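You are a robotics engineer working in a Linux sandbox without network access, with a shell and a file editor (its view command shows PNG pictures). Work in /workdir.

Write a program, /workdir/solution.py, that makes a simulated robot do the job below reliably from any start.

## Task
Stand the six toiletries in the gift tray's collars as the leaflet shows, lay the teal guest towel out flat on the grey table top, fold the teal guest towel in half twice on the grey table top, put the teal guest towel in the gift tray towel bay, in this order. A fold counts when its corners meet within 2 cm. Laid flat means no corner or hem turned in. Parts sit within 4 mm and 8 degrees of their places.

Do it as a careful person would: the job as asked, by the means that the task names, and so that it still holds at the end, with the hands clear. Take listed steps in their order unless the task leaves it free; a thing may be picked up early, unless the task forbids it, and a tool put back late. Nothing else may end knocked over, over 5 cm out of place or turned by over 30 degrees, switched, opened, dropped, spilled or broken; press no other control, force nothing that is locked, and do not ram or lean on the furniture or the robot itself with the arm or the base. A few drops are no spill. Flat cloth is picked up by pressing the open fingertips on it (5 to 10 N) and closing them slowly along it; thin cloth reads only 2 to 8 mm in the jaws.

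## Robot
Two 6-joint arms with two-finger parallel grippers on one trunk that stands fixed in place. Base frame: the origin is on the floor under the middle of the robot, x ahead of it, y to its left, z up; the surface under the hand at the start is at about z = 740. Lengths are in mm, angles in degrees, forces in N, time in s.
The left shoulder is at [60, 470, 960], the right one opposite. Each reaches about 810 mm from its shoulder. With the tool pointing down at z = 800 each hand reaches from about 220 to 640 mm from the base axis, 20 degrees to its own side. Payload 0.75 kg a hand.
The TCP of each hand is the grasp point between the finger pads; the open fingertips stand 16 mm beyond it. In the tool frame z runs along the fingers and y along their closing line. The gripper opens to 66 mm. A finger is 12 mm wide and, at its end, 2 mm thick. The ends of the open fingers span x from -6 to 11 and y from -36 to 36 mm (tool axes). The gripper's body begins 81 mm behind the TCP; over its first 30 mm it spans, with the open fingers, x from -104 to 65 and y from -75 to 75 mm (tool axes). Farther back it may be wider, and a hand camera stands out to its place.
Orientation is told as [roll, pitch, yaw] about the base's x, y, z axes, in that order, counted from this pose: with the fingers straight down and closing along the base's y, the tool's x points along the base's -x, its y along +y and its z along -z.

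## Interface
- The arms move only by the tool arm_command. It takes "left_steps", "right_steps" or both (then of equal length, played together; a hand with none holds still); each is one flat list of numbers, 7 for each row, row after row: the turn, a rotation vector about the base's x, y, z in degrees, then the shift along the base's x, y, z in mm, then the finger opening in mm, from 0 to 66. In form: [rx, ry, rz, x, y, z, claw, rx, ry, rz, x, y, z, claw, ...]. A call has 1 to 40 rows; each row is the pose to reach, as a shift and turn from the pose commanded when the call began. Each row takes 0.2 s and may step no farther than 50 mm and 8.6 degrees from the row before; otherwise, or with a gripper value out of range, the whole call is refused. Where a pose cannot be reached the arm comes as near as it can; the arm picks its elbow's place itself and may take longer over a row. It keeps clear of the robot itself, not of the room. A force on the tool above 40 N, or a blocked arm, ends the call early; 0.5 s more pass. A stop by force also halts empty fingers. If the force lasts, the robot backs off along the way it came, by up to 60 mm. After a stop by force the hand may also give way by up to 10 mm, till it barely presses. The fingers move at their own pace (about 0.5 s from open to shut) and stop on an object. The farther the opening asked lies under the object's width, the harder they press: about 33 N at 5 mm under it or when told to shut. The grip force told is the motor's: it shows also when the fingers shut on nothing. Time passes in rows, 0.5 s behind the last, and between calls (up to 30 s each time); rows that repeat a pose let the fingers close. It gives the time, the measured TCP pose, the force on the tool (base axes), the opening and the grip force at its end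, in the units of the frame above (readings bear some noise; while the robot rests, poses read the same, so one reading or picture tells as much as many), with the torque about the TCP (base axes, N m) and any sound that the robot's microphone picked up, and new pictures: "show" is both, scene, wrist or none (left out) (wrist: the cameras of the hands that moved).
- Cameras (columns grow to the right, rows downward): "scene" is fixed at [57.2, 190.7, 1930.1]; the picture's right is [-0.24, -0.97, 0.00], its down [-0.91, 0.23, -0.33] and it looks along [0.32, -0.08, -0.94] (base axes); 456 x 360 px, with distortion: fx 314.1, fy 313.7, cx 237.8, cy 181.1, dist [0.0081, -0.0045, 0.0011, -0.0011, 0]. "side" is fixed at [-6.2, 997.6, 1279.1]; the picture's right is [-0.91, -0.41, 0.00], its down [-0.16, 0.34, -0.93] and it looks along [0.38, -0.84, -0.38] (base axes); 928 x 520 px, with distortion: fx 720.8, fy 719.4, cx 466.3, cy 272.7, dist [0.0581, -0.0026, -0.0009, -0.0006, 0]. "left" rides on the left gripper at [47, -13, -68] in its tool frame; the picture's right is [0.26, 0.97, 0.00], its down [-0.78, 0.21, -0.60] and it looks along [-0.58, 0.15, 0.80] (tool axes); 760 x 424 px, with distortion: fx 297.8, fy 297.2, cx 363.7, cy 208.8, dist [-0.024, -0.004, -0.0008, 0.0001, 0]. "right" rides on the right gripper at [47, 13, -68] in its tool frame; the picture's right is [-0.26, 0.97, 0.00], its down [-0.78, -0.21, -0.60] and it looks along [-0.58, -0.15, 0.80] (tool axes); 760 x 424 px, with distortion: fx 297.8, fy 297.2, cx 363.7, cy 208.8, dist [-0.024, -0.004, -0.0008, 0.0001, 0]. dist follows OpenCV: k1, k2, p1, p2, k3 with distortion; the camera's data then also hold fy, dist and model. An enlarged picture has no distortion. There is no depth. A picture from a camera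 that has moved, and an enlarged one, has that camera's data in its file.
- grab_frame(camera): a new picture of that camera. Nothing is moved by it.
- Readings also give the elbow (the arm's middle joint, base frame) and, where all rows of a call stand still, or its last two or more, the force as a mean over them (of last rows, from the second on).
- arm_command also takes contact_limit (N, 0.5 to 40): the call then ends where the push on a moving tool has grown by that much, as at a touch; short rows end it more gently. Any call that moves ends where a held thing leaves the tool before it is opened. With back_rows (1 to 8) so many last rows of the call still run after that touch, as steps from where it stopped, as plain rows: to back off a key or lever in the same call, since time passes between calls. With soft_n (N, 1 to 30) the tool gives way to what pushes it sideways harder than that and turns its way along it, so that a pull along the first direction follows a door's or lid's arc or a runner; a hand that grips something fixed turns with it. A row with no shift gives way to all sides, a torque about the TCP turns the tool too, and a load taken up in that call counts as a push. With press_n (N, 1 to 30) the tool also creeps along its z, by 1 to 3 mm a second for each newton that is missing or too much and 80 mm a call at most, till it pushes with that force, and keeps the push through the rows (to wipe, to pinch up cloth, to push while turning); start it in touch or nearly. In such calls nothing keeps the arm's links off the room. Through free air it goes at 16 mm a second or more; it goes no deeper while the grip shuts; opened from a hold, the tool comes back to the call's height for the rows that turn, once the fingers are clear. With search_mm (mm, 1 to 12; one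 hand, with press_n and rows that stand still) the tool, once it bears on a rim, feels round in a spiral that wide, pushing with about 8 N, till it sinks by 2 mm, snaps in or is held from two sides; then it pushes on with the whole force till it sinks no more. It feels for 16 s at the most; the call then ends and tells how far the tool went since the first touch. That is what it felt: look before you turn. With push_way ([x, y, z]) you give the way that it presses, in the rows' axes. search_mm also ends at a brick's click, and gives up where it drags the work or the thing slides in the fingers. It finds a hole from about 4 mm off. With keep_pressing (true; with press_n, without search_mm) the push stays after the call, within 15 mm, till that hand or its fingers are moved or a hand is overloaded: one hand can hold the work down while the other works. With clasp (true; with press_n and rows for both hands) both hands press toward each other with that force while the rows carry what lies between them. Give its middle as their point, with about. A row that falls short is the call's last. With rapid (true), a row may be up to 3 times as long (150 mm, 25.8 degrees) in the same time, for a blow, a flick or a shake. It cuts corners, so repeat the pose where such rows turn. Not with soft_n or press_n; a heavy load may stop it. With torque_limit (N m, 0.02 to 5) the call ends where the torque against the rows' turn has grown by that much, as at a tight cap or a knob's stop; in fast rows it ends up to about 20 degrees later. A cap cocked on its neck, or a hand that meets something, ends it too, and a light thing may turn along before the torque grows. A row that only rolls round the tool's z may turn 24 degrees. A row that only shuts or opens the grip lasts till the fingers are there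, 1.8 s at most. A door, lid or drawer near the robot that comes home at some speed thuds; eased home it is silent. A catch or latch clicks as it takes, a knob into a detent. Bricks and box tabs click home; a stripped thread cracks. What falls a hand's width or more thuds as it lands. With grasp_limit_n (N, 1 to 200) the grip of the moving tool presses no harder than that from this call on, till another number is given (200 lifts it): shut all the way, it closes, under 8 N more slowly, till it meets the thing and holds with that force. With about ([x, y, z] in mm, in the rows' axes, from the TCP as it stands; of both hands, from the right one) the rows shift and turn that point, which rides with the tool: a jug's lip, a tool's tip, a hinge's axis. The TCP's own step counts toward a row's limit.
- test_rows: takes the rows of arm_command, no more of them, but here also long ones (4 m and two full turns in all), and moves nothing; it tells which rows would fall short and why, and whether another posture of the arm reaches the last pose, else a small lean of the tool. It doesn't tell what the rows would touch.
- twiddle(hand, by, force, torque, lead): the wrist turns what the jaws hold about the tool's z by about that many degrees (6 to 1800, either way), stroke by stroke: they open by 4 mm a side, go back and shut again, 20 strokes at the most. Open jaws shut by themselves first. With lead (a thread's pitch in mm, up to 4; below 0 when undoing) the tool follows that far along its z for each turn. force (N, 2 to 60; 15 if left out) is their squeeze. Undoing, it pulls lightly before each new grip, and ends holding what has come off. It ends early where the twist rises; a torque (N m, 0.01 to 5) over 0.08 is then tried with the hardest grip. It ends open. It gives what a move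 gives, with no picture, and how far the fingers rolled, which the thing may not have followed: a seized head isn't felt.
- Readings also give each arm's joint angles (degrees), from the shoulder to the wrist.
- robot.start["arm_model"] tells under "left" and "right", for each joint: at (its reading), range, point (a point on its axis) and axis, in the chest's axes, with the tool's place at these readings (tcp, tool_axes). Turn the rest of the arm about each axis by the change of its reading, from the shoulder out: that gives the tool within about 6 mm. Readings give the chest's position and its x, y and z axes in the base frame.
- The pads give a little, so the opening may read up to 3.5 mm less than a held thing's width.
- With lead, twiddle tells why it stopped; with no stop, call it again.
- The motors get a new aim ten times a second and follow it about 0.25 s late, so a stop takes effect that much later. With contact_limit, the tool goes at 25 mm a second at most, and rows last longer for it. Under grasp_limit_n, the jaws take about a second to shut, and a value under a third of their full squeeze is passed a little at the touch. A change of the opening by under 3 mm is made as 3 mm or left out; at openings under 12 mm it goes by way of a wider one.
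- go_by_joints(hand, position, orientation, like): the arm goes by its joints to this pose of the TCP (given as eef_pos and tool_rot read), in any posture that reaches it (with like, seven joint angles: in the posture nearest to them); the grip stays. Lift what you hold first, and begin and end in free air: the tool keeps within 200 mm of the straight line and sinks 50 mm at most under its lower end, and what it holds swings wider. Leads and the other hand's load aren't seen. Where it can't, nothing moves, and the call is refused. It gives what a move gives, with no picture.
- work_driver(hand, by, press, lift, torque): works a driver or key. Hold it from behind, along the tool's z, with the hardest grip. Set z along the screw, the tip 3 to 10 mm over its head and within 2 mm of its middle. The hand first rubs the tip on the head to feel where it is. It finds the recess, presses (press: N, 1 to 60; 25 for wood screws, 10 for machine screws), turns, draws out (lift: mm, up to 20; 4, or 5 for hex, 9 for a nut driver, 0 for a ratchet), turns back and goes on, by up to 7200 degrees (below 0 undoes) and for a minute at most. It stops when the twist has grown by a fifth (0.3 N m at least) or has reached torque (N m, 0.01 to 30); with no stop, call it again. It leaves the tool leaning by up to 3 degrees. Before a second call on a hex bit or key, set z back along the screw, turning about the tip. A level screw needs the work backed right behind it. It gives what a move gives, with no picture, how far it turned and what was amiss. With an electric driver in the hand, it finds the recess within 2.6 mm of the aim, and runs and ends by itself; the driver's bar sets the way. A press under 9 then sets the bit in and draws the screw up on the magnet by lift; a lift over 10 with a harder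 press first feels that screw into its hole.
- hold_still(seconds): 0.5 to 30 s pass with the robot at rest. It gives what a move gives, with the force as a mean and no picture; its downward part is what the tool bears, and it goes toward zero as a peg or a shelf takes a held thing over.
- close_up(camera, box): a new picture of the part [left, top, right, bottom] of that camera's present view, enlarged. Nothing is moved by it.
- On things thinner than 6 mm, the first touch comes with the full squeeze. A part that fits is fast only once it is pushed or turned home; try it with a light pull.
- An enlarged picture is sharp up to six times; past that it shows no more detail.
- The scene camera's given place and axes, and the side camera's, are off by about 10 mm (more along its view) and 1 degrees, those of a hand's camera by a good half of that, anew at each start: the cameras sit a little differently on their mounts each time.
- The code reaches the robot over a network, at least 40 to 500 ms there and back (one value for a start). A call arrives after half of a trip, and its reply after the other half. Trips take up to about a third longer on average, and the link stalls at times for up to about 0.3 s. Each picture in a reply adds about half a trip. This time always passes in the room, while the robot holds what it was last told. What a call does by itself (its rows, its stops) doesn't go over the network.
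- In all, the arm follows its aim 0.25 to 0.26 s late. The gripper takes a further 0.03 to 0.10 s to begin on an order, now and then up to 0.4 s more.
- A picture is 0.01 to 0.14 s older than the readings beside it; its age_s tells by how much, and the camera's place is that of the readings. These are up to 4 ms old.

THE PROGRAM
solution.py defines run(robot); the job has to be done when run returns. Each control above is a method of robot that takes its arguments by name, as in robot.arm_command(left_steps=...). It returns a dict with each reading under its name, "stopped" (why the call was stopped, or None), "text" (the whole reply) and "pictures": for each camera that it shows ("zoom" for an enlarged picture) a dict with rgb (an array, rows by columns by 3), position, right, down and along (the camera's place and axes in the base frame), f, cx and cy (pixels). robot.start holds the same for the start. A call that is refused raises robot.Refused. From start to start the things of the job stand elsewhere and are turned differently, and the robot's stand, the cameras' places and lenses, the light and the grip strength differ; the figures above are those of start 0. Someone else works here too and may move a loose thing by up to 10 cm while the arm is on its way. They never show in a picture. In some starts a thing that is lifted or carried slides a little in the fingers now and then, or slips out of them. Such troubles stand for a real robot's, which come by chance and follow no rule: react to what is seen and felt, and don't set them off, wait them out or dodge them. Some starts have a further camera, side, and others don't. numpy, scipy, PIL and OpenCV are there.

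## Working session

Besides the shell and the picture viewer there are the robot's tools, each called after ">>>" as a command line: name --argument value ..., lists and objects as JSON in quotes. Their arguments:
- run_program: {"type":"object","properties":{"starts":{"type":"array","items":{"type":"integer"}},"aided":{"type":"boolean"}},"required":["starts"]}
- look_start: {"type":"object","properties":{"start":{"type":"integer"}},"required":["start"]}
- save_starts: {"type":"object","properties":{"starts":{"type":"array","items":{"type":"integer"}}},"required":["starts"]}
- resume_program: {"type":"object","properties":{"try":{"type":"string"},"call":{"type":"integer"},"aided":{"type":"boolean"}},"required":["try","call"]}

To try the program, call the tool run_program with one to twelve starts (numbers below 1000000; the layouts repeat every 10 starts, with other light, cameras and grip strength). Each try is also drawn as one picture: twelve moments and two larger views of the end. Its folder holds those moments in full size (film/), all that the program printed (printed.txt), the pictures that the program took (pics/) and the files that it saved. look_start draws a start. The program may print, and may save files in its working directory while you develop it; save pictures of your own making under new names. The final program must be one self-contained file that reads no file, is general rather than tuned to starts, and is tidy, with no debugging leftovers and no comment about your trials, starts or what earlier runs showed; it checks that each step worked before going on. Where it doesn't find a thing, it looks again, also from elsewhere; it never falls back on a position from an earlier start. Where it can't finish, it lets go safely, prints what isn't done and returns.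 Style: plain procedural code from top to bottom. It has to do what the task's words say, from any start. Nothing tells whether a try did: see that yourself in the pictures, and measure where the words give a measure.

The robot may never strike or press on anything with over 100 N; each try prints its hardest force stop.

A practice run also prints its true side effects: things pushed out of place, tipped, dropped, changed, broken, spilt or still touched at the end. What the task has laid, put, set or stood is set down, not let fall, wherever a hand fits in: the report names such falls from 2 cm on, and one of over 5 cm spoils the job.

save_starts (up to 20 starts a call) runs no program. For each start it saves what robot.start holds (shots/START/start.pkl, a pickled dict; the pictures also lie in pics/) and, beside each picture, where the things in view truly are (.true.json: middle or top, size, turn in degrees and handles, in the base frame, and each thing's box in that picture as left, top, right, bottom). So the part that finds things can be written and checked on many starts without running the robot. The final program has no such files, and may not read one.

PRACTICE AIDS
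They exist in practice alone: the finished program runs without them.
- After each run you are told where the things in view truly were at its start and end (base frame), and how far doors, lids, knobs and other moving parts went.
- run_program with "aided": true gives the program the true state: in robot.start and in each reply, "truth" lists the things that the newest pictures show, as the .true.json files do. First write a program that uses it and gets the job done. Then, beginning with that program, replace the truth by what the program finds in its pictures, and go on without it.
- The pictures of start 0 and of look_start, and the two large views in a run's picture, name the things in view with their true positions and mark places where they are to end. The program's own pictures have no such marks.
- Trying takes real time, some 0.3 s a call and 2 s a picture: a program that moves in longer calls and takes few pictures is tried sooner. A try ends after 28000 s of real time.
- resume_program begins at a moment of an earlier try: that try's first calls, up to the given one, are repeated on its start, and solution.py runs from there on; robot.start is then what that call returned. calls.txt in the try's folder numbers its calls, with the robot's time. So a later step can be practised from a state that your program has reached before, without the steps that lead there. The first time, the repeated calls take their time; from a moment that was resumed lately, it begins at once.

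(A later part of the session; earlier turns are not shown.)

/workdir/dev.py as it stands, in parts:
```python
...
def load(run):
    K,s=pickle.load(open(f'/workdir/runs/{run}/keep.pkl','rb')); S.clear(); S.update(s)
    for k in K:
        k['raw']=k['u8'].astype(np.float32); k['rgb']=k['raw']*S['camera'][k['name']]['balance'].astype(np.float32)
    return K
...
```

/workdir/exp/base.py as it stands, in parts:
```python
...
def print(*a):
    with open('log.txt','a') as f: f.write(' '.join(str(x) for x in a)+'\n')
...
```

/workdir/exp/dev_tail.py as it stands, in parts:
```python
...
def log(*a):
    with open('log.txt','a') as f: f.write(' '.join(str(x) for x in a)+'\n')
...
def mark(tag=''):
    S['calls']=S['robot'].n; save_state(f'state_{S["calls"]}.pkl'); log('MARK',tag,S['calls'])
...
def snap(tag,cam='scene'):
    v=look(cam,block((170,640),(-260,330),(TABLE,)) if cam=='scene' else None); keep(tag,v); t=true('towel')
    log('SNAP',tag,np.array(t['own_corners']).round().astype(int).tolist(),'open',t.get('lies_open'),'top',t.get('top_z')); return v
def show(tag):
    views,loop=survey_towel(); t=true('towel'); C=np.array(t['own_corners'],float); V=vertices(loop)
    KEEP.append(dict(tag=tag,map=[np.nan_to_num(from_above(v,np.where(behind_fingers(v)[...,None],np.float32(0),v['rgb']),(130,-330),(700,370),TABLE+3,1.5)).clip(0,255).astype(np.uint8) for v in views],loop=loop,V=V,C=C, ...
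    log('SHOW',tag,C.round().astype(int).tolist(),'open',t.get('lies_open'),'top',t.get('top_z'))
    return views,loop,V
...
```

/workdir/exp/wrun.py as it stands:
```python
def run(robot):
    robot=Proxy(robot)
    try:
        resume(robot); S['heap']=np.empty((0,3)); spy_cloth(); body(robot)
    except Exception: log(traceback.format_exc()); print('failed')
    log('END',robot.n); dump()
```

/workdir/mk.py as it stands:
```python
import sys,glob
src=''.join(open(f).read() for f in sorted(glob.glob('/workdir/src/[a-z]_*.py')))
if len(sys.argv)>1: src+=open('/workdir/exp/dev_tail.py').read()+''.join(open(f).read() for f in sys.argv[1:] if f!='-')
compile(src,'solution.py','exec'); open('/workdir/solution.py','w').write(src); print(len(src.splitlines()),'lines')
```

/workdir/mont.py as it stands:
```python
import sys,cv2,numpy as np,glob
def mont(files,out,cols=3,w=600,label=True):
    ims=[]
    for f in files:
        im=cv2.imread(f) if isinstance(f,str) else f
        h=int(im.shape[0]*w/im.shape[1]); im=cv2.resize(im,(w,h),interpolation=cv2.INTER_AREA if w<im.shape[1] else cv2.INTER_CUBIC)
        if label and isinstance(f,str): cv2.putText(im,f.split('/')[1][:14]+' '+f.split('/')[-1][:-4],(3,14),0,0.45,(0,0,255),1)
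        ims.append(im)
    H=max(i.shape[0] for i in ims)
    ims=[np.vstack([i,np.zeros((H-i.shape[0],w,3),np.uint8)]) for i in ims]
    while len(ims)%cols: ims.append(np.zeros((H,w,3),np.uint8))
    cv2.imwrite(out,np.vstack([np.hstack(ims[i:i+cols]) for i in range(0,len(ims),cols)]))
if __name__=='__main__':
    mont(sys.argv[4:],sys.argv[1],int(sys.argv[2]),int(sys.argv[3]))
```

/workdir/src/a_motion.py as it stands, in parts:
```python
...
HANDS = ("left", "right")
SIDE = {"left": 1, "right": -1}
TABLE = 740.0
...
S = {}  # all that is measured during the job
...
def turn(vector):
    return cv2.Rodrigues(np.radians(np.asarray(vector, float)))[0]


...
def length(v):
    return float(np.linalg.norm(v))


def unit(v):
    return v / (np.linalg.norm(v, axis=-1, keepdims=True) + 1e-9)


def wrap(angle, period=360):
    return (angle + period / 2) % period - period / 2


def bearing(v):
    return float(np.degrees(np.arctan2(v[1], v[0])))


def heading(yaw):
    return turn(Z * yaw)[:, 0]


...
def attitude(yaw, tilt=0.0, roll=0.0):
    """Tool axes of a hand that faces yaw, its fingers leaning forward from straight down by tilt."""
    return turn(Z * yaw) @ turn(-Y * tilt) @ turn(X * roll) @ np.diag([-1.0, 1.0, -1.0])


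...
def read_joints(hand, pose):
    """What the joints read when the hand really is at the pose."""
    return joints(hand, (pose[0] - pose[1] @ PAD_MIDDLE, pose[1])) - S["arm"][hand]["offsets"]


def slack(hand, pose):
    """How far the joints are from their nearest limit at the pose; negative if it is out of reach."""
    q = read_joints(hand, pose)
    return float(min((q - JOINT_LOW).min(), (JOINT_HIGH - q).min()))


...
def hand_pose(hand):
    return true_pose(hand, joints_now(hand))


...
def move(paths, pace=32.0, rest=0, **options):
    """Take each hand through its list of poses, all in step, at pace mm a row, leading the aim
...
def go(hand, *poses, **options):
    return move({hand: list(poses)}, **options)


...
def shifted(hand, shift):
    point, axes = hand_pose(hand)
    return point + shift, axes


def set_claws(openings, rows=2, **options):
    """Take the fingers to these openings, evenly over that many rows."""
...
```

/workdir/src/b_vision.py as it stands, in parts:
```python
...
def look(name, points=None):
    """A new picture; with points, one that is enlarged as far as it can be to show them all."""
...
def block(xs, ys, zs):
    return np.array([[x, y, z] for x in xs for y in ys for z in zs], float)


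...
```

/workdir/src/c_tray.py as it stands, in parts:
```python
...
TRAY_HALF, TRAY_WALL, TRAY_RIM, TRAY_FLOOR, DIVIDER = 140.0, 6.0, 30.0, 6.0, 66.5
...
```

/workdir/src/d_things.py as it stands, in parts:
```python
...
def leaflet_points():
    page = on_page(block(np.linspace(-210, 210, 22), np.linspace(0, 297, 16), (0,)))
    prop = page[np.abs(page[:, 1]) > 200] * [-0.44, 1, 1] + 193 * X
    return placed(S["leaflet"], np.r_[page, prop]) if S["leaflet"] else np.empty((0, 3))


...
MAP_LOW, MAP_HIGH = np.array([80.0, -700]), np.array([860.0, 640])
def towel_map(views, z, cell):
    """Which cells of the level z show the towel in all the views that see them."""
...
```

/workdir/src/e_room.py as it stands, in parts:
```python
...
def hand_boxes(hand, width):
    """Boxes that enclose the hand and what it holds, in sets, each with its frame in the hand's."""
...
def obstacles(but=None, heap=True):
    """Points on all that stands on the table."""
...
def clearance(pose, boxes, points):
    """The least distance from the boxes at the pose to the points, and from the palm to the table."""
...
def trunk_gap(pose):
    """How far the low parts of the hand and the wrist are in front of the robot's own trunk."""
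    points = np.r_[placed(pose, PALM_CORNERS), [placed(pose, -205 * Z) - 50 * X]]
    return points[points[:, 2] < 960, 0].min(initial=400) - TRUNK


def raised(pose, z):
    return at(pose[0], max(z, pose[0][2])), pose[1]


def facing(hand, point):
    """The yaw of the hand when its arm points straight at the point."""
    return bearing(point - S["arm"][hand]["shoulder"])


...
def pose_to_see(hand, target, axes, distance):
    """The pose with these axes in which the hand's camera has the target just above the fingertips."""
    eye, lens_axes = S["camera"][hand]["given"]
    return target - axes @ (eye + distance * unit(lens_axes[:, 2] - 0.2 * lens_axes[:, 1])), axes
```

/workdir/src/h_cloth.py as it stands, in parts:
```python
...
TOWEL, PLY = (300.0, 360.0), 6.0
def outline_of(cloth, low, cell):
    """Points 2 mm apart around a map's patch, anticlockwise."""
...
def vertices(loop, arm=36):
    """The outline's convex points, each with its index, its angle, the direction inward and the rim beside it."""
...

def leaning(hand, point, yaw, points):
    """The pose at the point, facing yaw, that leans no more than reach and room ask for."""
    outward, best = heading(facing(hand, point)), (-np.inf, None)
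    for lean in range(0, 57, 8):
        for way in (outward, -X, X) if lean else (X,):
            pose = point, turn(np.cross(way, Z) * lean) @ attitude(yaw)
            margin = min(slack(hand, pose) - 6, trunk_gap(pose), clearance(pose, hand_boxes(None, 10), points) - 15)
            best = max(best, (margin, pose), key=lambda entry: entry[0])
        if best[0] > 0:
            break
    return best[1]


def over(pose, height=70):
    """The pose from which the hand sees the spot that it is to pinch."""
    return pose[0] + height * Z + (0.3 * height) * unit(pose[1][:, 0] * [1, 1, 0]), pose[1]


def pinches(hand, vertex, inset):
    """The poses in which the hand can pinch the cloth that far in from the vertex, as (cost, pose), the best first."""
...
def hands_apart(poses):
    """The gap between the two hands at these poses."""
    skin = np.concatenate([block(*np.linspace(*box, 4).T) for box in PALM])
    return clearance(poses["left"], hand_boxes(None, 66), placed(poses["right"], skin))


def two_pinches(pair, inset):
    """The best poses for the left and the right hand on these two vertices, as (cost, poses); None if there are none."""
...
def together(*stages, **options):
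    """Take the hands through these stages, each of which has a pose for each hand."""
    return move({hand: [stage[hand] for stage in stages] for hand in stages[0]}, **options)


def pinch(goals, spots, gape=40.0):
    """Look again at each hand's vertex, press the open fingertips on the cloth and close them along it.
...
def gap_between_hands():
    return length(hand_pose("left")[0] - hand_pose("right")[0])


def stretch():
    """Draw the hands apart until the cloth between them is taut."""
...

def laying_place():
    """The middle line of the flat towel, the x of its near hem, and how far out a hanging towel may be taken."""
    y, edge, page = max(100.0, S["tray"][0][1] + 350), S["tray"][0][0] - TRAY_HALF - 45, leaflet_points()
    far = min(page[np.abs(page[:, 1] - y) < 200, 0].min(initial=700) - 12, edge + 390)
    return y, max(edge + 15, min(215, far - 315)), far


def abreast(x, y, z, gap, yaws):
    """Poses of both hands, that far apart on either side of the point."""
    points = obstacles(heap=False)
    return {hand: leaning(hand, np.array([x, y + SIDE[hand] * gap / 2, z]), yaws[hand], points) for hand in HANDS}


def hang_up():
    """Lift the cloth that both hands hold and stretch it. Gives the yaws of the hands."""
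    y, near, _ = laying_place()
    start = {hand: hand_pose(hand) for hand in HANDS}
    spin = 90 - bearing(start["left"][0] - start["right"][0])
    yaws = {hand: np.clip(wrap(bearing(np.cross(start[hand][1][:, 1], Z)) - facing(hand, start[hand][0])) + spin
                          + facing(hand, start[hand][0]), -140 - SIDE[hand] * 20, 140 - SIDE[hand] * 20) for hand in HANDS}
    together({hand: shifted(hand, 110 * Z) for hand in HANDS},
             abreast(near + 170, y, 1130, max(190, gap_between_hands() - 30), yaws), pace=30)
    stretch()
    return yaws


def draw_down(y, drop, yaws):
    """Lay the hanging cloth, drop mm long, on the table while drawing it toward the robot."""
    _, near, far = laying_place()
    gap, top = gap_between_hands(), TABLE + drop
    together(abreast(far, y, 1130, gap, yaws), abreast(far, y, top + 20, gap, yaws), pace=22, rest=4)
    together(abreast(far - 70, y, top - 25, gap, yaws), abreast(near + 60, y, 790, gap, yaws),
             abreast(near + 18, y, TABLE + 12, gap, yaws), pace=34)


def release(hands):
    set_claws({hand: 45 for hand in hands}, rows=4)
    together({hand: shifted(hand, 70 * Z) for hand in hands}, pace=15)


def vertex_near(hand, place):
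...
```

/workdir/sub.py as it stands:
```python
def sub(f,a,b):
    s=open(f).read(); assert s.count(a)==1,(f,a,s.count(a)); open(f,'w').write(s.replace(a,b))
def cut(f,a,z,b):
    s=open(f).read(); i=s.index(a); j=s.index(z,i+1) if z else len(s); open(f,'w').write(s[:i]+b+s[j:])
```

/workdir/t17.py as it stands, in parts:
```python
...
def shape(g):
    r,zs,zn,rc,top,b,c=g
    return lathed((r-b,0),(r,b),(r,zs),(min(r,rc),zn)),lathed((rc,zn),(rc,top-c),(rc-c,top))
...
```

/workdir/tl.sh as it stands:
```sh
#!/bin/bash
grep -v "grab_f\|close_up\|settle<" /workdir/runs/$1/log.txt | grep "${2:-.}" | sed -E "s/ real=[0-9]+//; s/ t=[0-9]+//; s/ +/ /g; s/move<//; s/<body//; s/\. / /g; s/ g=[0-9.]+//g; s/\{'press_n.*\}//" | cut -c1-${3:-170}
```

```bash
cd /workdir; grep "#364" runs/019_start8/log.txt; python3 -c "
import cv2,numpy as np
a=cv2.imread('runs/019_start8/pics/420_left.png'); b=cv2.imread('runs/019_start8/film.png'); print(b.shape)
c=b[600:,:640]; cv2.imwrite('v/a.png',np.hstack([a,cv2.resize(c,(678,424))]))"; sed -n 1,200p src/g_items.py
```

```text
#364 t=532 real=61 move<together<draw_down<change_hems l n=15 [ 424.3  243.5 1127.3] F=[-11.9   4.6  -9.7] o=3.2 g=32.9 r n=15 [ 413.2  -11.  1134.8] F=[-4.6 -2.3 -3.1] o=3.8 g=27.3   ['right hand out of reach, approached as far as the arm can: row 2 (row 2: the arm is stretched; short by 3.0 mm and 1.0 degrees)'] 
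(1000, 1280, 3)


# ---------------------------------------------------------------- handling the toiletries

FEELERS = np.array([[0, 0, 0], [-1.8, 0, 0], [1.8, 0, 0], [0, 1.5, 0], [0, -1.5, 0], [0, 0, 0], [-3.4, 0, 0],
                    [3.4, 0, 0], [-1.8, 1.3, 0], [1.8, -1.3, 0], [-1.8, -1.3, 0], [1.8, 1.3, 0]])  # aims after a miss


def span(name, pose, axes):
    """The item's width between the fingers of a hand with these axes."""
    return float(np.ptp(item_points(name) @ pose[1].T @ axes[:, 1]))


def gape(name, pose, axes):
    return min(66.0, span(name, pose, axes) + 26)


def hover(name, pose, hand_at):
    """The pose from which the hand comes down on the item, and sees it."""
    point, axes = hand_at
    clear = max(placed(pose, item_points(name))[:, 2].max() + 20, TABLE + 85)
    return point - unit(axes[:, 2] - Z) * (clear - point[2]) / -unit(axes[:, 2] - Z)[2] + 12 * axes[:, 0], axes


def reach_cost(hand, name, pose, hand_at, points):
    """How awkward it is for the open hand to be on the item like this; None if it cannot be."""
    spare = min(slack(hand, hand_at), slack(hand, hover(name, pose, hand_at)))
    if spare < 3 or min(trunk_gap(hand_at), trunk_gap(hover(name, pose, hand_at))) < -10:
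        return None
    boxes = hand_boxes(None, gape(name, pose, hand_at[1]))
    room = min(clearance(here, boxes, points) for here in (hand_at, hover(name, pose, hand_at)))
    if room < 3 or clearance(hand_at, [(boxes[0][0], PALM)], S["heap"]) < 3:
        return None
    failures = sum(length(step_between(hand_at, other)) < 25 for other in S["failed poses"])
    return (abs(read_joints(hand, hand_at)[5]) / 60 + max(0, 25 - room) / 5 + max(0, 15 - spare) / 6 + 6 * failures
            + max(0, 15 - clearance(hand_at, boxes, S["heap"])) / 5 + max(0, 15 - trunk_gap(hand_at)) / 8)


def by_towel(name, pose):
    return (np.linalg.norm((S["heap"] - pose[0])[:, :2], axis=1) < ITEMS[name]["size"][0] / 2 + 30).any()


def grasps(hand, name, pose):
    """The poses in which the hand can take the item, as (cost, pose), the best first."""
    item, options = ITEMS[name], []
    if abs(pose[1][2, 2]) > 0.9:
        yaws = [(yaw, 0) for yaw in range(0, 360, 15)]
        if name == "soap":
            yaws = [(bearing(pose[1][:, 0]) + yaw, 7 * bool(yaw % 180)) for yaw in range(0, 360, 90)]
        height = min(item["size"][2] - 12, 55) if by_towel(name, pose) else item["grip"]
        pad = middle_of(name, pose) + Z * (height + 6 - item["size"][2] / 2)
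        tilts = ((20, 0), (8, 1), (32, 1.5)) if pose[1][2, 2] > 0 else ((45, 0), (30, 2))
        options = [(pad, attitude(yaw, tilt), cost + more) for yaw, more in yaws for tilt, cost in tilts]
    else:
        pad, head = placed(pose, Z * max(0.62 * item["size"][2], 33)), bearing(pose[1][:, 2])
        pad[2] = max(pad[2], placed(pose, item_points(name))[:, 2].min() + 12)
        options = [(pad, attitude(head + about, tilt), cost) for about, tilt, cost in
                   ((180, 45, 0), (0, -35, 0), (0, -25, 3), (180, 20, 12), (180, 0, 12), (0, 0, 12), (0, 20, 12))]
    found, points = [], obstacles(name, heap=False)
    for pad, axes, extra in options:
        hand_at = pad + 6 * axes[:, 2], axes
        cost = reach_cost(hand, name, pose, hand_at, points)
        if cost is not None:
            found.append((cost + extra, hand_at))
    return sorted(found, key=lambda entry: entry[0])


def around(name, pose, margin):
    half = np.array(ITEMS[name]["size"]) / 2 + margin
    return placed(pose, block((-half[0], half[0]), (-half[1], half[1]), (-margin / 2, 2 * half[2] - margin)))


def hidden_by_items(view, but):
    """The pixels that items nearer to the camera than the one named may hide."""
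    mask, eye = np.zeros(view["size"][::-1], bool), view["pose"][0]
    for name, pose in S["item"].items():
        in_front = but is None or length(pose[0] - eye) < length(S["item"][but][0] - eye)
        if name != but and in_front and ((around(name, pose, 0) - eye) @ view["pose"][1][:, 2]).max() > 30:
            mask |= grown(hull_mask(view, placed(pose, item_points(name))), 2 * scale_at(view, pose[0]))
    return mask


def examine(hand, name):
    """Look closely at the item where it is thought to be, or else around; tells whether it was made out."""
    known = S["item"][name]
    view = look(hand, around(name, known, 22))
    pose, share = fit_item(view, name, known, 8, [0.5, 0.5, 10, 8, 8, 2] if standing(known) else [3, 3, 10, 8, 8, 4],
                           hidden_by_items(view, name))
    if share < 0.55:
        view = look(hand)
        for lift in (0, 18, 36):
            if share < 0.55:
                fits = [recognise(view, name, place + lift * Z, pixels) for place, pixels in glimpses(view, name)[:2]]
                pose, share = max(fits + [(pose, share)], key=lambda fit: fit[1] - 0.003 * abs(fit[0][0][2] - TABLE))
    if share > 0.25:
        S["item"][name] = band_down(view, pose) if name == "soap" else pose
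    return share > 0.45


def feel_grip(hand, view):
    """Measure in the view how the held item now sits in the fingers; tells whether it was made out."""
    name, grip = S["held"][hand]
    here = hand_pose(hand)
    pose, match = track_face(view, name, chain(here, grip), S["face"], here)
    if match > 0.35:
        S["held"][hand] = name, chain(inverse(here), pose)
        S["item"][name] = pose
    return match > 0.35


def still_holding(hand):
    """Whether the item is still between the fingers; if not, it is noted as lost."""
    name, grip = S["held"][hand]
    S["item"][name] = chain(hand_pose(hand), grip)
    if abs(opening(hand) + 1.5 - span(name, grip, np.eye(3))) < 6:
        return True
    del S["held"][hand]
    del S["item"][name]
    set_claws({hand: 66})
    return False


def upright(pose):
    return pose[0], turn(Z * bearing(pose[1][:, 0]))


def squared(name, grip):
    """The item's pose in the hand once the pads have squared and centred it."""
    up = unit(grip[1][:, 2] * [1, 0, 1])
    broadside = name == "soap" and abs(grip[1][1, 0]) > 0.7
    return (middle_of(name, grip) * [1, 0, 1] - up * ITEMS[name]["size"][2] / 2,
            np.c_[np.cross(Y, up), Y, up] @ turn(Z * 90 * broadside))


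def approach(hand, name):
    """Hover over the item until it is where it was thought to be; gives the pose to take it in, or None."""
    for _ in range(4):
        options = grasps(hand, name, S["item"][name])
        if not options:
            return None
        aimed_at, goal = S["item"][name], options[0][1]
        S["arm"][hand]["claw"] = gape(name, aimed_at, goal[1])
        travel(hand, hover(name, aimed_at, goal), pace=40)
        if length(hand_pose(hand)[0] - hover(name, aimed_at, goal)[0]) > 20:
            S["failed poses"].append(goal)
        seen = examine(hand, name)
        change = step_between(aimed_at, S["item"][name])
        like = [option for _, option in grasps(hand, name, S["item"][name])
                if length(turn_of(option[1] @ goal[1].T)) < 16]
        if seen and like and length(change[3:]) < 12 and length(change[:2]) < 10:
            return min(like, key=lambda option: length(turn_of(option[1] @ goal[1].T)))
    S["ruled out"].append((name, middle_of(name, S["item"].pop(name))))
    return None


def pick(hand, name):
    """Take the item and lift it a little; tells whether the hand has it."""
    goal = approach(hand, name)
    if goal is None:
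        return False
    settle({hand: hover(name, S["item"][name], goal)}, within=3)
    stopped = go(hand, goal, pace=14)
    settle({hand: goal}, within=2.5)
    pose, share = fit_item(look(hand, around(name, S["item"][name], 15)), name, S["item"][name], 5, [0.3, 0.3, 5, 4, 4, 1])
    off = (middle_of(name, pose) - middle_of(name, S["item"][name])) @ goal[1]
    if stopped or length(hand_pose(hand)[0] - goal[0]) > 7:
        S["failed poses"].append(goal)
    elif share > 0.35 and abs(off[0]) < 3.5 and abs(off[1]) < 6:
        gaping = S["arm"][hand]["claw"]
        set_claws({hand: 0}, rows=7)
        here = hand_pose(hand)
        grip = squared(name, chain(inverse(here), upright(pose) if standing(pose) else pose))
        with_cloth = opening(hand) > span(name, grip, np.eye(3)) - 0.6
        if not (with_cloth and by_towel(name, pose)):
            S["held"][hand], S["face"] = (name, grip), face_of(look(hand), name, chain(here, grip))
            go(hand, shifted(hand, 35 * Z), pace=18)
            return still_holding(hand)
        S["failed poses"].append(goal)
        set_claws({hand: gaping}, rows=4)
    go(hand, hover(name, pose, hand_pose(hand)), pace=20)
    return False


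def let_go(hand):
    """Open the fingers and draw them off the item."""
    name, grip = S["held"].pop(hand)
    here = hand_pose(hand)
    pose = S["item"][name] = chain(here, grip)
    set_claws({hand: min(66, opening(hand) + 17)}, rows=4)
    go(hand, hover(name, pose, here), pace=20)


def carry(hand, item_goal):
    """Take the held item to the pose; tells whether it is still held."""
    travel(hand, chain(item_goal, inverse(S["held"][hand][1])), pace=30)
    return still_holding(hand)


def free_spots(name, radius):
    """Bare places on the table, those first that both hands reach well and that have room around them."""
```

View /workdir/v/a.png

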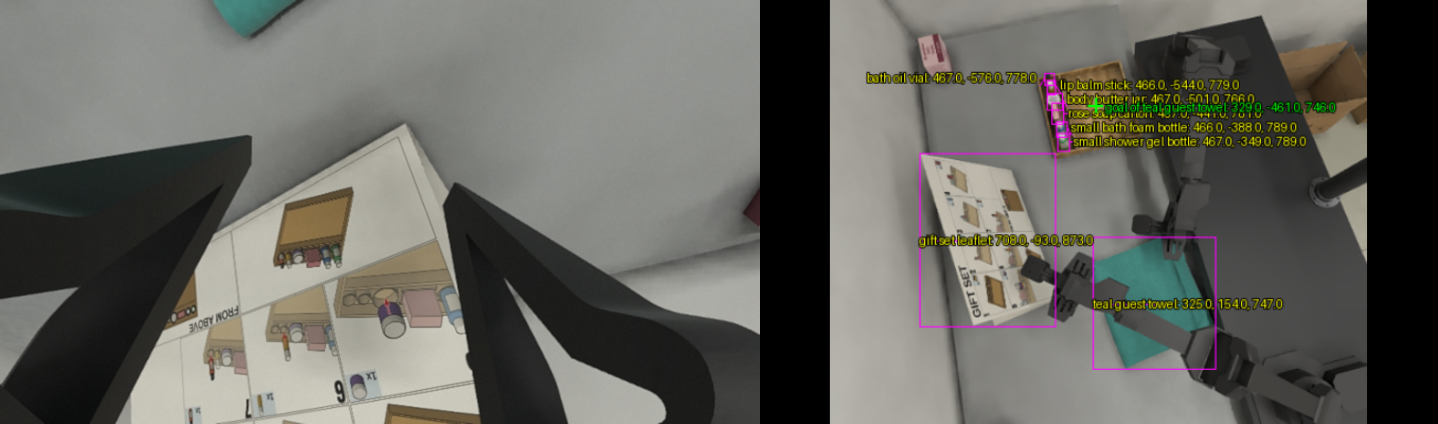

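```bash
cd /workdir; python3 - <<'E'
from sub import *
f='src/h_cloth.py'
s=open(f).read()
s=s[:s.index('def laying_place')]+'''def laying_place():
    """The middle line of the flat towel, and the least and the greatest x at which it may lie."""
    y, edge, page = max(100.0, S["tray"][0][1] + 350), S["tray"][0][0] - TRAY_HALF - 45, leaflet_points()
    return y, edge + 10, page[np.abs(page[:, 1] - y) < 200, 0].min(initial=700) - 12


def sweep(paths, **options):
    """Take the fingertips, which hold cloth, through these points, turning the hands to their yaws on the way."""
    points, poses = obstacles(heap=False), {}
    corners = {hand: [hand_pose(hand)[0], *path] for hand, path in paths.items()}
    counts = np.max([np.linalg.norm(np.diff(path, axis=0), axis=1) for path in corners.values()], axis=0) // 60 + 1
    for hand, path in corners.items():
        spots = np.concatenate([np.linspace(a, b, int(count) + 1)[1:] for a, b, count in zip(path, path[1:], counts)])
        yaws = np.linspace(yaw_of(hand), S["arm"][hand]["yaw"], len(spots) + 1)[1:]
        poses[hand] = [leaning(hand, spot, yaw, points) for spot, yaw in zip(spots, yaws)]
    return move(poses, **options)


def abreast(y, gap, *stages):
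    """Paths for both hands, that far apart on either side of the line y, through these (x, z)."""
    return {hand: [np.array([x, y + SIDE[hand] * gap / 2, z]) for x, z in stages] for hand in HANDS}


def hang_up():
    """Lift the cloth that both hands hold and stretch it."""
    y, near, _ = laying_place()
    spin = 90 - bearing(hand_pose("left")[0] - hand_pose("right")[0])
    together({hand: shifted(hand, 110 * Z) for hand in HANDS}, pace=25)
    for hand in HANDS:
        S["arm"][hand]["yaw"] = np.clip(yaw_of(hand) + spin, -125 - 43 * SIDE[hand], 125 - 43 * SIDE[hand])
    sweep(abreast(y, np.clip(gap_between_hands() - 30, 200, 300), (near + 150, 1135)), pace=30)
    stretch()


def draw_down(y, drop, start, end):
    """Lay the hanging cloth, drop mm long, on the table: its lower hem at x = start, the hands at x = end."""
    gap, top, way = gap_between_hands(), TABLE + drop, np.sign(end - start)
    sweep(abreast(y, gap, (start, top + 20)), pace=22, rest=5)
    sweep(abreast(y, gap, (start + 60 * way, top - 25), (end - 40 * way, 790), (end, TABLE + 12)), pace=34)


def release(hands):
    set_claws({hand: 45 for hand in hands}, rows=4)
    together({hand: shifted(hand, 70 * Z) for hand in hands}, pace=15)


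def vertex_near(hand, place):
    """The corner of the towel that the hand's camera finds nearest to the place."""
    S["arm"][hand]["claw"] = 66.0
    go(hand, raised(hand_pose(hand), 900), pose_to_see(hand, place, attitude(facing(hand, place), -10), 290), pace=42)
    cloth = towel_map([look(hand)], TABLE + PLY / 2, 2.0)
    corners = [v for v in vertices(outline_of(cloth, MAP_LOW, 2.0)) if v["angle"] < 125] if cloth.sum() > 500 else []
    return min(corners, key=lambda v: length(v["point"] - place), default=None)


def change_hems():
    """Both hands hold a short hem: lay it down, and take the left hand to the other end of the right long hem."""
    _, near, far = laying_place()
    y, far = 170, min(far, near + 290)
    draw_down(y, TOWEL[1], far, max(near + 30, 240))
    release(["left"])
    go("right", shifted("right", np.array([0, -50, 25])), pace=20)
    corner = vertex_near("left", np.array([far, y - TOWEL[0] / 2, TABLE]))
    options = [pose for _, pose in pinches("left", corner, 20) if hands_apart(dict(left=pose, right=hand_pose("right"))) > 20]
    return pinch(dict(left=options[0]), dict(left=corner))
'''
open(f,'w').write(s)
cut(f,'def leaning','def over','''def yaw_of(hand):
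    """Where the hand would face if it stood upright, counted on from where its arm points."""
    point, axes = hand_pose(hand)
    lean = np.cross(axes[:, 2], -Z)
    axes = turn(unit(lean) * np.degrees(np.arccos(-axes[2, 2]))) @ axes
    return facing(hand, point) + wrap(bearing(-axes[:, 0]) - facing(hand, point))


def leaning(hand, point, yaw, points):
    """The pose at the point, facing yaw, that leans no more than reach and room ask for."""
    outward, best = heading(facing(hand, point)), (-np.inf, None)
    for lean in range(0, 76, 5):
        for way in (outward, -X, X) if lean else (X,):
            pose = point, turn(np.cross(way, Z) * lean) @ attitude(yaw)
            margin = min(slack(hand, pose) - 10, trunk_gap(pose), clearance(pose, hand_boxes(None, 10), points) - 12)
            best = max(best, (margin, pose), key=lambda entry: entry[0])
        if best[0] > 0:
            break
    return best[1]


''')
E
cat > exp/w3.py <<'E'
CLOSE=True
def body(robot):
    set_claws({h:0 for h in HANDS})
    hang_up(); change_hems(); snap('changed'); mark('changed')
    hang_up(); mark('hung'); y,near,far=laying_place(); log(y,near,far)
    draw_down(y,TOWEL[0],near,min(far,near+340)-20); snap('down'); release(HANDS); show('laid'); mark('laid')
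E
python3 mk.py exp/w3.py exp/wrun.py; python3 - <<'E'
exec(open('dev.py').read())
S.update(pickle.load(open('runs/018_start8/state_355.pkl','rb')))
P=obstacles(heap=False); print(laying_place(),yaw_of('left'),yaw_of('right'))
for h,p,yaw in (('right',(478,43,1120),-20),('left',(478,297,1120),-137),('left',(188,255,1060),-45),('right',(188,-55,1060),45),('right',(508,-55,752),45),('left',(508,255,752),-45),('right',(338,-5,1135),-20)):
    t=time.time(); q=leaning(h,np.array(p,float),yaw,P); print(h,p,q[1][:,2],slack(h,q),read_joints(h,q),time.time()-t)
E
```

```text
1891 lines
(100.0, np.float64(192.39364345901163), np.float64(581.5338826899447)) -124.3733734841831 -7.965321541718254
right (478, 43, 1120) [ 0.48  0.59 -0.64] 19.344712778088905 [ 50.96  42.65 -56.66   0.17  55.51  69.32] 0.009431838989257812
left (478, 297, 1120) [ 0.08 -0.03 -1.  ] 16.057449032996047 [-24.64  30.7  -52.1    5.37 106.94 114.29] 0.0011360645294189453
left (188, 255, 1060) [ 0.  0. -1.] 30.074918761897976 [-61.05  -8.43   6.05   5.35  92.93 -14.13] 0.00033926963806152344
right (188, -55, 1060) [ 0.  0. -1.] 23.242883342305888 [ 73.1   27.42 -35.68  -0.03  99.76  26.49] 0.0003714561462402344
right (508, -55, 752) [ 0.19  0.18 -0.97] 10.736574095811307 [ 43.17  67.26 -43.81  -0.04  53.05  -3.43] 0.005251884460449219
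left (508, 255, 752) [ 0.  0. -1.] 22.58461240240264 [-27.63  55.42 -21.13   5.35  56.25  19.3 ] 0.00039315223693847656
right (338, -5, 1135) [ 0.22  0.36 -0.91] 16.802963162569625 [ 59.23  35.54 -59.2    0.07  90.16  77.65] 0.004181385040283203
```

>>> resume_program --try "018_start8" --call 355 --aided true

```text
start 8: the program ran to its end; ended at 550 s after 16 calls; force stops 0; side effects: guest towel is still touched; picture: runs/020_start8/film.png
truly, at the start (base frame, mm): small shower gel bottle middle [365.0, 186.0, 783.0], turned 171.0 degrees; small bath foam bottle middle [486.0, 189.0, 783.0], turned 138.0 degrees; rose soap carton middle [456.0, 260.0, 775.0], turned -11.0 degrees; body butter jar middle [483.0, 16.0, 760.0], turned 115.0 degrees; lip balm stick middle [462.0, 317.0, 773.0], turned 52.0 degrees; bath oil vial middle [294.0, 125.0, 772.0], turned 94.0 degrees; teal guest towel middle [362.0, -147.0, 764.0], its own corners [[359.0, -67.0, 743.0], [306.0, -154.0, 743.0], [308.0, -286.0, 743.0], [415.0, -75.0, 753.0]], 23% lying open; grey table top top [528.0, -150.0, 740.0], turned 90.0 degrees; gift tray towel bay top [328.0, -460.0, 746.0], turned 90.0 degrees; gift tray middle [363.0, -460.0, 755.0], turned -90.0 degrees; gift set leaflet middle [708.0, -93.0, 873.0], turned -81.0 degrees
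truly, at the end (base frame, mm): small shower gel bottle middle [467.0, -349.0, 789.0], turned -171.0 degrees; small bath foam bottle middle [466.0, -388.0, 789.0], turned 167.0 degrees; rose soap carton middle [467.0, -441.0, 781.0], turned -90.0 degrees; body butter jar middle [467.0, -501.0, 766.0], turned 160.0 degrees; lip balm stick middle [466.0, -544.0, 779.0], turned 2.0 degrees; bath oil vial middle [467.0, -576.0, 778.0], turned 110.0 degrees; teal guest towel middle [303.0, 130.0, 749.0], its own corners [[249.0, 248.0, 751.0], [241.0, -31.0, 778.0], [372.0, -1.0, 743.0], [332.0, 285.0, 743.0]], 64% lying open; grey table top top [528.0, -150.0, 740.0], turned 90.0 degrees; gift tray towel bay top [329.0, -461.0, 746.0], turned 90.0 degrees; gift set leaflet middle [708.0, -93.0, 873.0], turned -81.0 degrees
failed
```

```bash
cd /workdir; ./tl.sh 020_start8 . 200| tail -22; cat > lastpic.py <<'E'
import cv2,numpy as np,sys,glob
run=sys.argv[1]; n=int(sys.argv[2]) if len(sys.argv)>2 else 1
fs=sorted(glob.glob(f'runs/{run}/pics/*.png'))[-n:]
ims=[cv2.imread(f) for f in fs]+[cv2.imread(f'runs/{run}/film.png')[600:,:640]]
ims=[cv2.resize(i,(int(i.shape[1]*330/i.shape[0]),330)) for i in ims]
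cv2.imwrite('v/a.png',np.hstack(ims))
E
python3 lastpic.py 020_start8
```

```text
#361 apart<stretch<stretch_<hang_up l n=1 [ 348.8 225.9 1137 ] F=[ 9.2 -11.4 7.8] o=3.2 r n=1 [ 342.5 -28.4 1147.3] F=[ 7.6 17.7 8.5] o=3.8 
#362 apart<stretch<stretch_<hang_up l n=1 [ 343.8 226.9 1136.6] F=[ 8.4 -16.4 7.7] o=3.4 r n=1 [ 336.7 -32.3 1146.3] F=[ 9.1 20.4 8.3] o=3.8 
#363 apart<stretch<stretch_<hang_up l n=1 [ 344.7 225.8 1139 ] F=[-7.7 4.9 -9.4] o=3.2 r n=1 [ 340.4 -29.6 1154.5] F=[ -6.7 -8.5 -10.5] o=3.8 
 taut 256 [[361, 241, 1147], [344, -37, 1147], [289, -74, 846], [299, 214, 817]]
#365 sweep<draw_down<change_hems l n=14 [ 486 296.5 1118.1] F=[-8.8 1.6 -5.4] o=3.2 r n=14 [ 483 43.7 1111.1] F=[-0.2 2.7 3.7] o=3.8 
#366 sweep<draw_down<change_hems l n=18 [235.9 297.8 759.6] F=[ 4 -8.2 3.8] o=3.2 r n=18 [232.4 40.4 763.8] F=[0.6 4.8 2.7] o=3.8 
#367 set_claws<release<change_hems l n=4 [232.3 304.7 758 ] F=[ 1.1 -1.7 2.8] o=45.2 
#368 together<release<change_hems l n=5 [235.5 303.8 828.4] F=[-1.6 -0.3 -6.1] o=45.2 
#369 change_hems r n=3 [241.2 -18.5 782.4] F=[ 3.2 11.3 -4.1] o=3.7 
#370 vertex_near<change_hems l n=18 [419.4 67.1 907 ] F=[ 6 -6.7 0.5] o=66.0 ['left hand out of reach, approached as far as the arm can: row 17 (row 17: the arm is stretched; short by 4.0 mm and 2.0 d
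Traceback (most recent call last):
 File "solution.py", line 1889, in run
 resume(robot); S['heap']=np.empty((0,3)); spy_cloth(); body(robot)
 ~~~~^^^^^^^
 File "solution.py", line 1883, in body
 hang_up(); change_hems(); snap('changed'); mark('changed')
 ~~~~~~~~~~~^^
 File "solution.py", line 1778, in change_hems
 return pinch(dict(left=options[0]), dict(left=corner))
 ~~~~~~~^^^
IndexError: list index out of range
END 371
```

View /workdir/v/a.png

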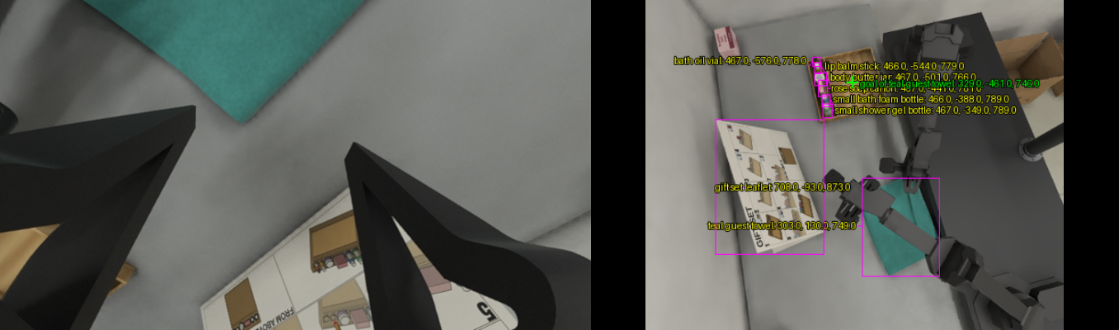

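```bash
cd /workdir; python3 - <<'E'
from sub import *
f='src/h_cloth.py'
s=open(f).read()
s=s[:s.index('def abreast')]+'''def abreast(gap, *stages):
    """Paths for both hands, that far apart on either side of the towel's lane, through these (x, z)."""
    return {hand: [np.array([x, laying_place()[0] + SIDE[hand] * gap / 2, z]) for x, z in stages] for hand in HANDS}


def release(hands):
    set_claws({hand: 45 for hand in hands}, rows=4)
    together({hand: shifted(hand, 70 * Z) for hand in hands}, pace=15)


def spread_out(reach):
    """Lift the cloth that both hands hold, which reaches that far from them, stretch it, and draw it down on the
    table, its body trailing on the side where it lay."""
    _, near, far = laying_place()
    left, right = (hand_pose(hand)[0] for hand in HANDS)
    spin, away = 90 - bearing(left - right), np.cross(left - right, S["towel"] - right)[2] > 0
    together({hand: shifted(hand, 110 * Z) for hand in HANDS}, pace=25)
    for hand in HANDS:
        S["arm"][hand]["yaw"] = np.clip(yaw_of(hand) + spin, -125 - 43 * SIDE[hand], 125 - 43 * SIDE[hand])
    if away:
        start, end = near + 55, min(far - 22, max(near + 40, 235) + reach - 20, near + 335)
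    else:
        start, end = min(far - 45, near + 300), max(near + 40, min(240, far - reach + 15))
    top, way = TABLE + reach + 10, 1 if away else -1
    sweep(abreast(np.clip(gap_between_hands() - 30, 200, 300), (near + 150, top + 30)), pace=30)
    stretch()
    gap = gap_between_hands()
    sweep(abreast(gap, (start, top), (start, top - 25)), pace=22, rest=5)
    sweep(abreast(gap, (start + 50 * way, top - 65), (end - 30 * way, 790), (end, TABLE + 12)), pace=30)
    release(HANDS)


# ---------------------------------------------------------------- laying the towel flat

def spot_on(loop, index, inward):
    return dict(point=loop[index % len(loop)], inward=inward, rim=np.roll(loop, 28 - index, axis=0)[:57] - loop[index % len(loop)])


def straight_runs(loop):
    """The straight stretches of the outline, as (first index, last index, length)."""
    ends = cv2.approxPolyDP(loop[:, :2].astype(np.float32), 7, True)[:, 0]
    marks = sorted(int(np.linalg.norm(loop[:, :2] - end, axis=1).argmin()) for end in ends)
    return [(a, b, length(loop[b % len(loop)] - loop[a])) for a, b in zip(marks, marks[1:] + [marks[0] + len(loop)])]


def hem_pairs(loop, first, last):
    """Pairs of spots near the ends of a hem, with how much less good they are than its corners."""
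    inward = np.cross(Z, unit(loop[last % len(loop)] - loop[first]))
    for a, b in sorted(block((22, 46, 70, 94), (22, 46, 70, 94), (0,))[:, :2].astype(int).tolist(), key=sum):
        if 2 * (last - first) - a - b > 200:
            yield (a + b - 44) / 24, spot_on(loop, first + a // 2, inward), spot_on(loop, last - b // 2, inward)


def best_pair(pairs, inset):
    """Of these (cost, spot, spot), the pair that the hands can best pinch, as (spots, poses); None if there is none."""
    best = np.inf, None
    for cost, *spots in pairs:
        for a, b in (spots, spots[::-1]):
            pair = dict(left=a, right=b)
            found = cost < best[0] and abs(wrap(bearing(a["point"] - b["point"]) - 90)) < 110 and two_pinches(pair, inset)
            if found and cost + found[0] < best[0]:
                best = cost + found[0], (pair, found[1])
    return best[1]
'''
s=s.replace('max(100.0, S["tray"][0][1] + 350)','max(130.0, S["tray"][0][1] + 350)')
open(f,'w').write(s)
E
cat > exp/w3.py <<'E'
CLOSE=True
def body(robot):
    set_claws({h:0 for h in HANDS})
    spread_out(TOWEL[1]); views,loop,V=show('laid'); mark('short')
    runs=straight_runs(loop); log(runs)
    t=time.time(); pair,poses=best_pair([p for a,b,l in runs if l>320 for p in hem_pairs(loop,a,b)],18); log(time.time()-t,[(p[0],bearing(-p[1][:,0]),p[1][2,2]) for p in poses.values()])
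    pinch(poses,pair); mark('pinched'); spread_out(TOWEL[0]); show('laid'); mark('laid')
E
python3 mk.py exp/w3.py exp/wrun.py
```

```text
1908 lines
```

>>> resume_program --try "018_start8" --call 355 --aided true

```text
start 8: the program ran to its end; ended at 550 s after 16 calls; force stops 0; side effects: none; picture: runs/021_start8/film.png
truly, at the start (base frame, mm): small shower gel bottle middle [365.0, 186.0, 783.0], turned 171.0 degrees; small bath foam bottle middle [486.0, 189.0, 783.0], turned 138.0 degrees; rose soap carton middle [456.0, 260.0, 775.0], turned -11.0 degrees; body butter jar middle [483.0, 16.0, 760.0], turned 115.0 degrees; lip balm stick middle [462.0, 317.0, 773.0], turned 52.0 degrees; bath oil vial middle [294.0, 125.0, 772.0], turned 94.0 degrees; teal guest towel middle [362.0, -147.0, 764.0], its own corners [[359.0, -67.0, 743.0], [306.0, -154.0, 743.0], [308.0, -286.0, 743.0], [415.0, -75.0, 753.0]], 23% lying open; grey table top top [528.0, -150.0, 740.0], turned 90.0 degrees; gift tray towel bay top [328.0, -460.0, 746.0], turned 90.0 degrees; gift tray middle [363.0, -460.0, 755.0], turned -90.0 degrees; gift set leaflet middle [708.0, -93.0, 873.0], turned -81.0 degrees
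truly, at the end (base frame, mm): small shower gel bottle middle [467.0, -349.0, 789.0], turned -171.0 degrees; small bath foam bottle middle [466.0, -388.0, 789.0], turned 167.0 degrees; rose soap carton middle [467.0, -441.0, 781.0], turned -90.0 degrees; body butter jar middle [467.0, -501.0, 766.0], turned 160.0 degrees; lip balm stick middle [466.0, -544.0, 779.0], turned 2.0 degrees; bath oil vial middle [467.0, -576.0, 778.0], turned 110.0 degrees; teal guest towel middle [397.0, 125.0, 745.0], its own corners [[537.0, 276.0, 746.0], [525.0, -15.0, 743.0], [241.0, -35.0, 743.0], [227.0, 262.0, 743.0]], 84% lying open; grey table top top [528.0, -150.0, 740.0], turned 90.0 degrees; gift tray towel bay top [329.0, -461.0, 746.0], turned 90.0 degrees
failed
```

```bash
cd /workdir; ./tl.sh 021_start8 . 200| tail -18;  python3 sv.py 2 600 021_start8
```

```text
 taut 255 [[359, 272, 1160], [344, -6, 1151], [290, -34, 849], [293, 253, 831]]
#365 sweep<spread_out l n=13 [ 247.5 258.2 1088.5] F=[ 5.9 -10.2 5.4] o=3.2 r n=13 [ 246.9 3.8 1085 ] F=[ -4.6 -10.9 -8.2] o=3.8 
#366 sweep<spread_out l n=19 [519.5 255.4 746.9] F=[-12 3.7 3.5] o=3.2 r n=19 [517.3 -0 748.7] F=[-0.8 4.8 3.3] o=3.8 
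#367 set_claws<release<spread_out l n=4 [523.1 265 745.9] F=[-11.6 5.3 3.6] o=44.9 r n=4 [516.8 7.9 757.1] F=[-1.3 -0.6 2 ] o=43.8 
#368 together<release<spread_out l n=5 [522.1 264.5 809.3] F=[-1.8 0.1 -5 ] o=45.0 r n=5 [530.2 -10 809.7] F=[ 0.9 1.1 -5.9] o=44.6 
#369 stand_off<survey_towel<show l n=22 [ 298.6 336.7 1161.5] F=[ 0.5 -0.2 -3.8] o=66.0 r n=22 [ 293.2 -233 1167.7] F=[-0.3 -0.2 -4.2] o=65.6 
SHOW laid [[537, 276, 746], [525, -15, 743], [241, -35, 743], [227, 262, 743]] open 0.84 top 772.0
MARK short 371
[(143, 284, 274.7456271680384), (284, 430, 287.92691634858375), (430, 583, 300.52241891839674), (583, 733, 296.40714787406074)]
Traceback (most recent call last):
 File "solution.py", line 1906, in run
 resume(robot); S['heap']=np.empty((0,3)); spy_cloth(); body(robot)
 ~~~~^^^^^^^
 File "solution.py", line 1901, in body
 t=time.time(); pair,poses=best_pair([p for a,b,l in runs if l>320 for p in hem_pairs(loop,a,b)],18); log(time.time()-t,[(p[0],bearing(-p[1][:,0]),p[1][2,2]) for p in poses.values()])
 ^^^^^^^^^^
TypeError: cannot unpack non-iterable NoneType object
END 371
```

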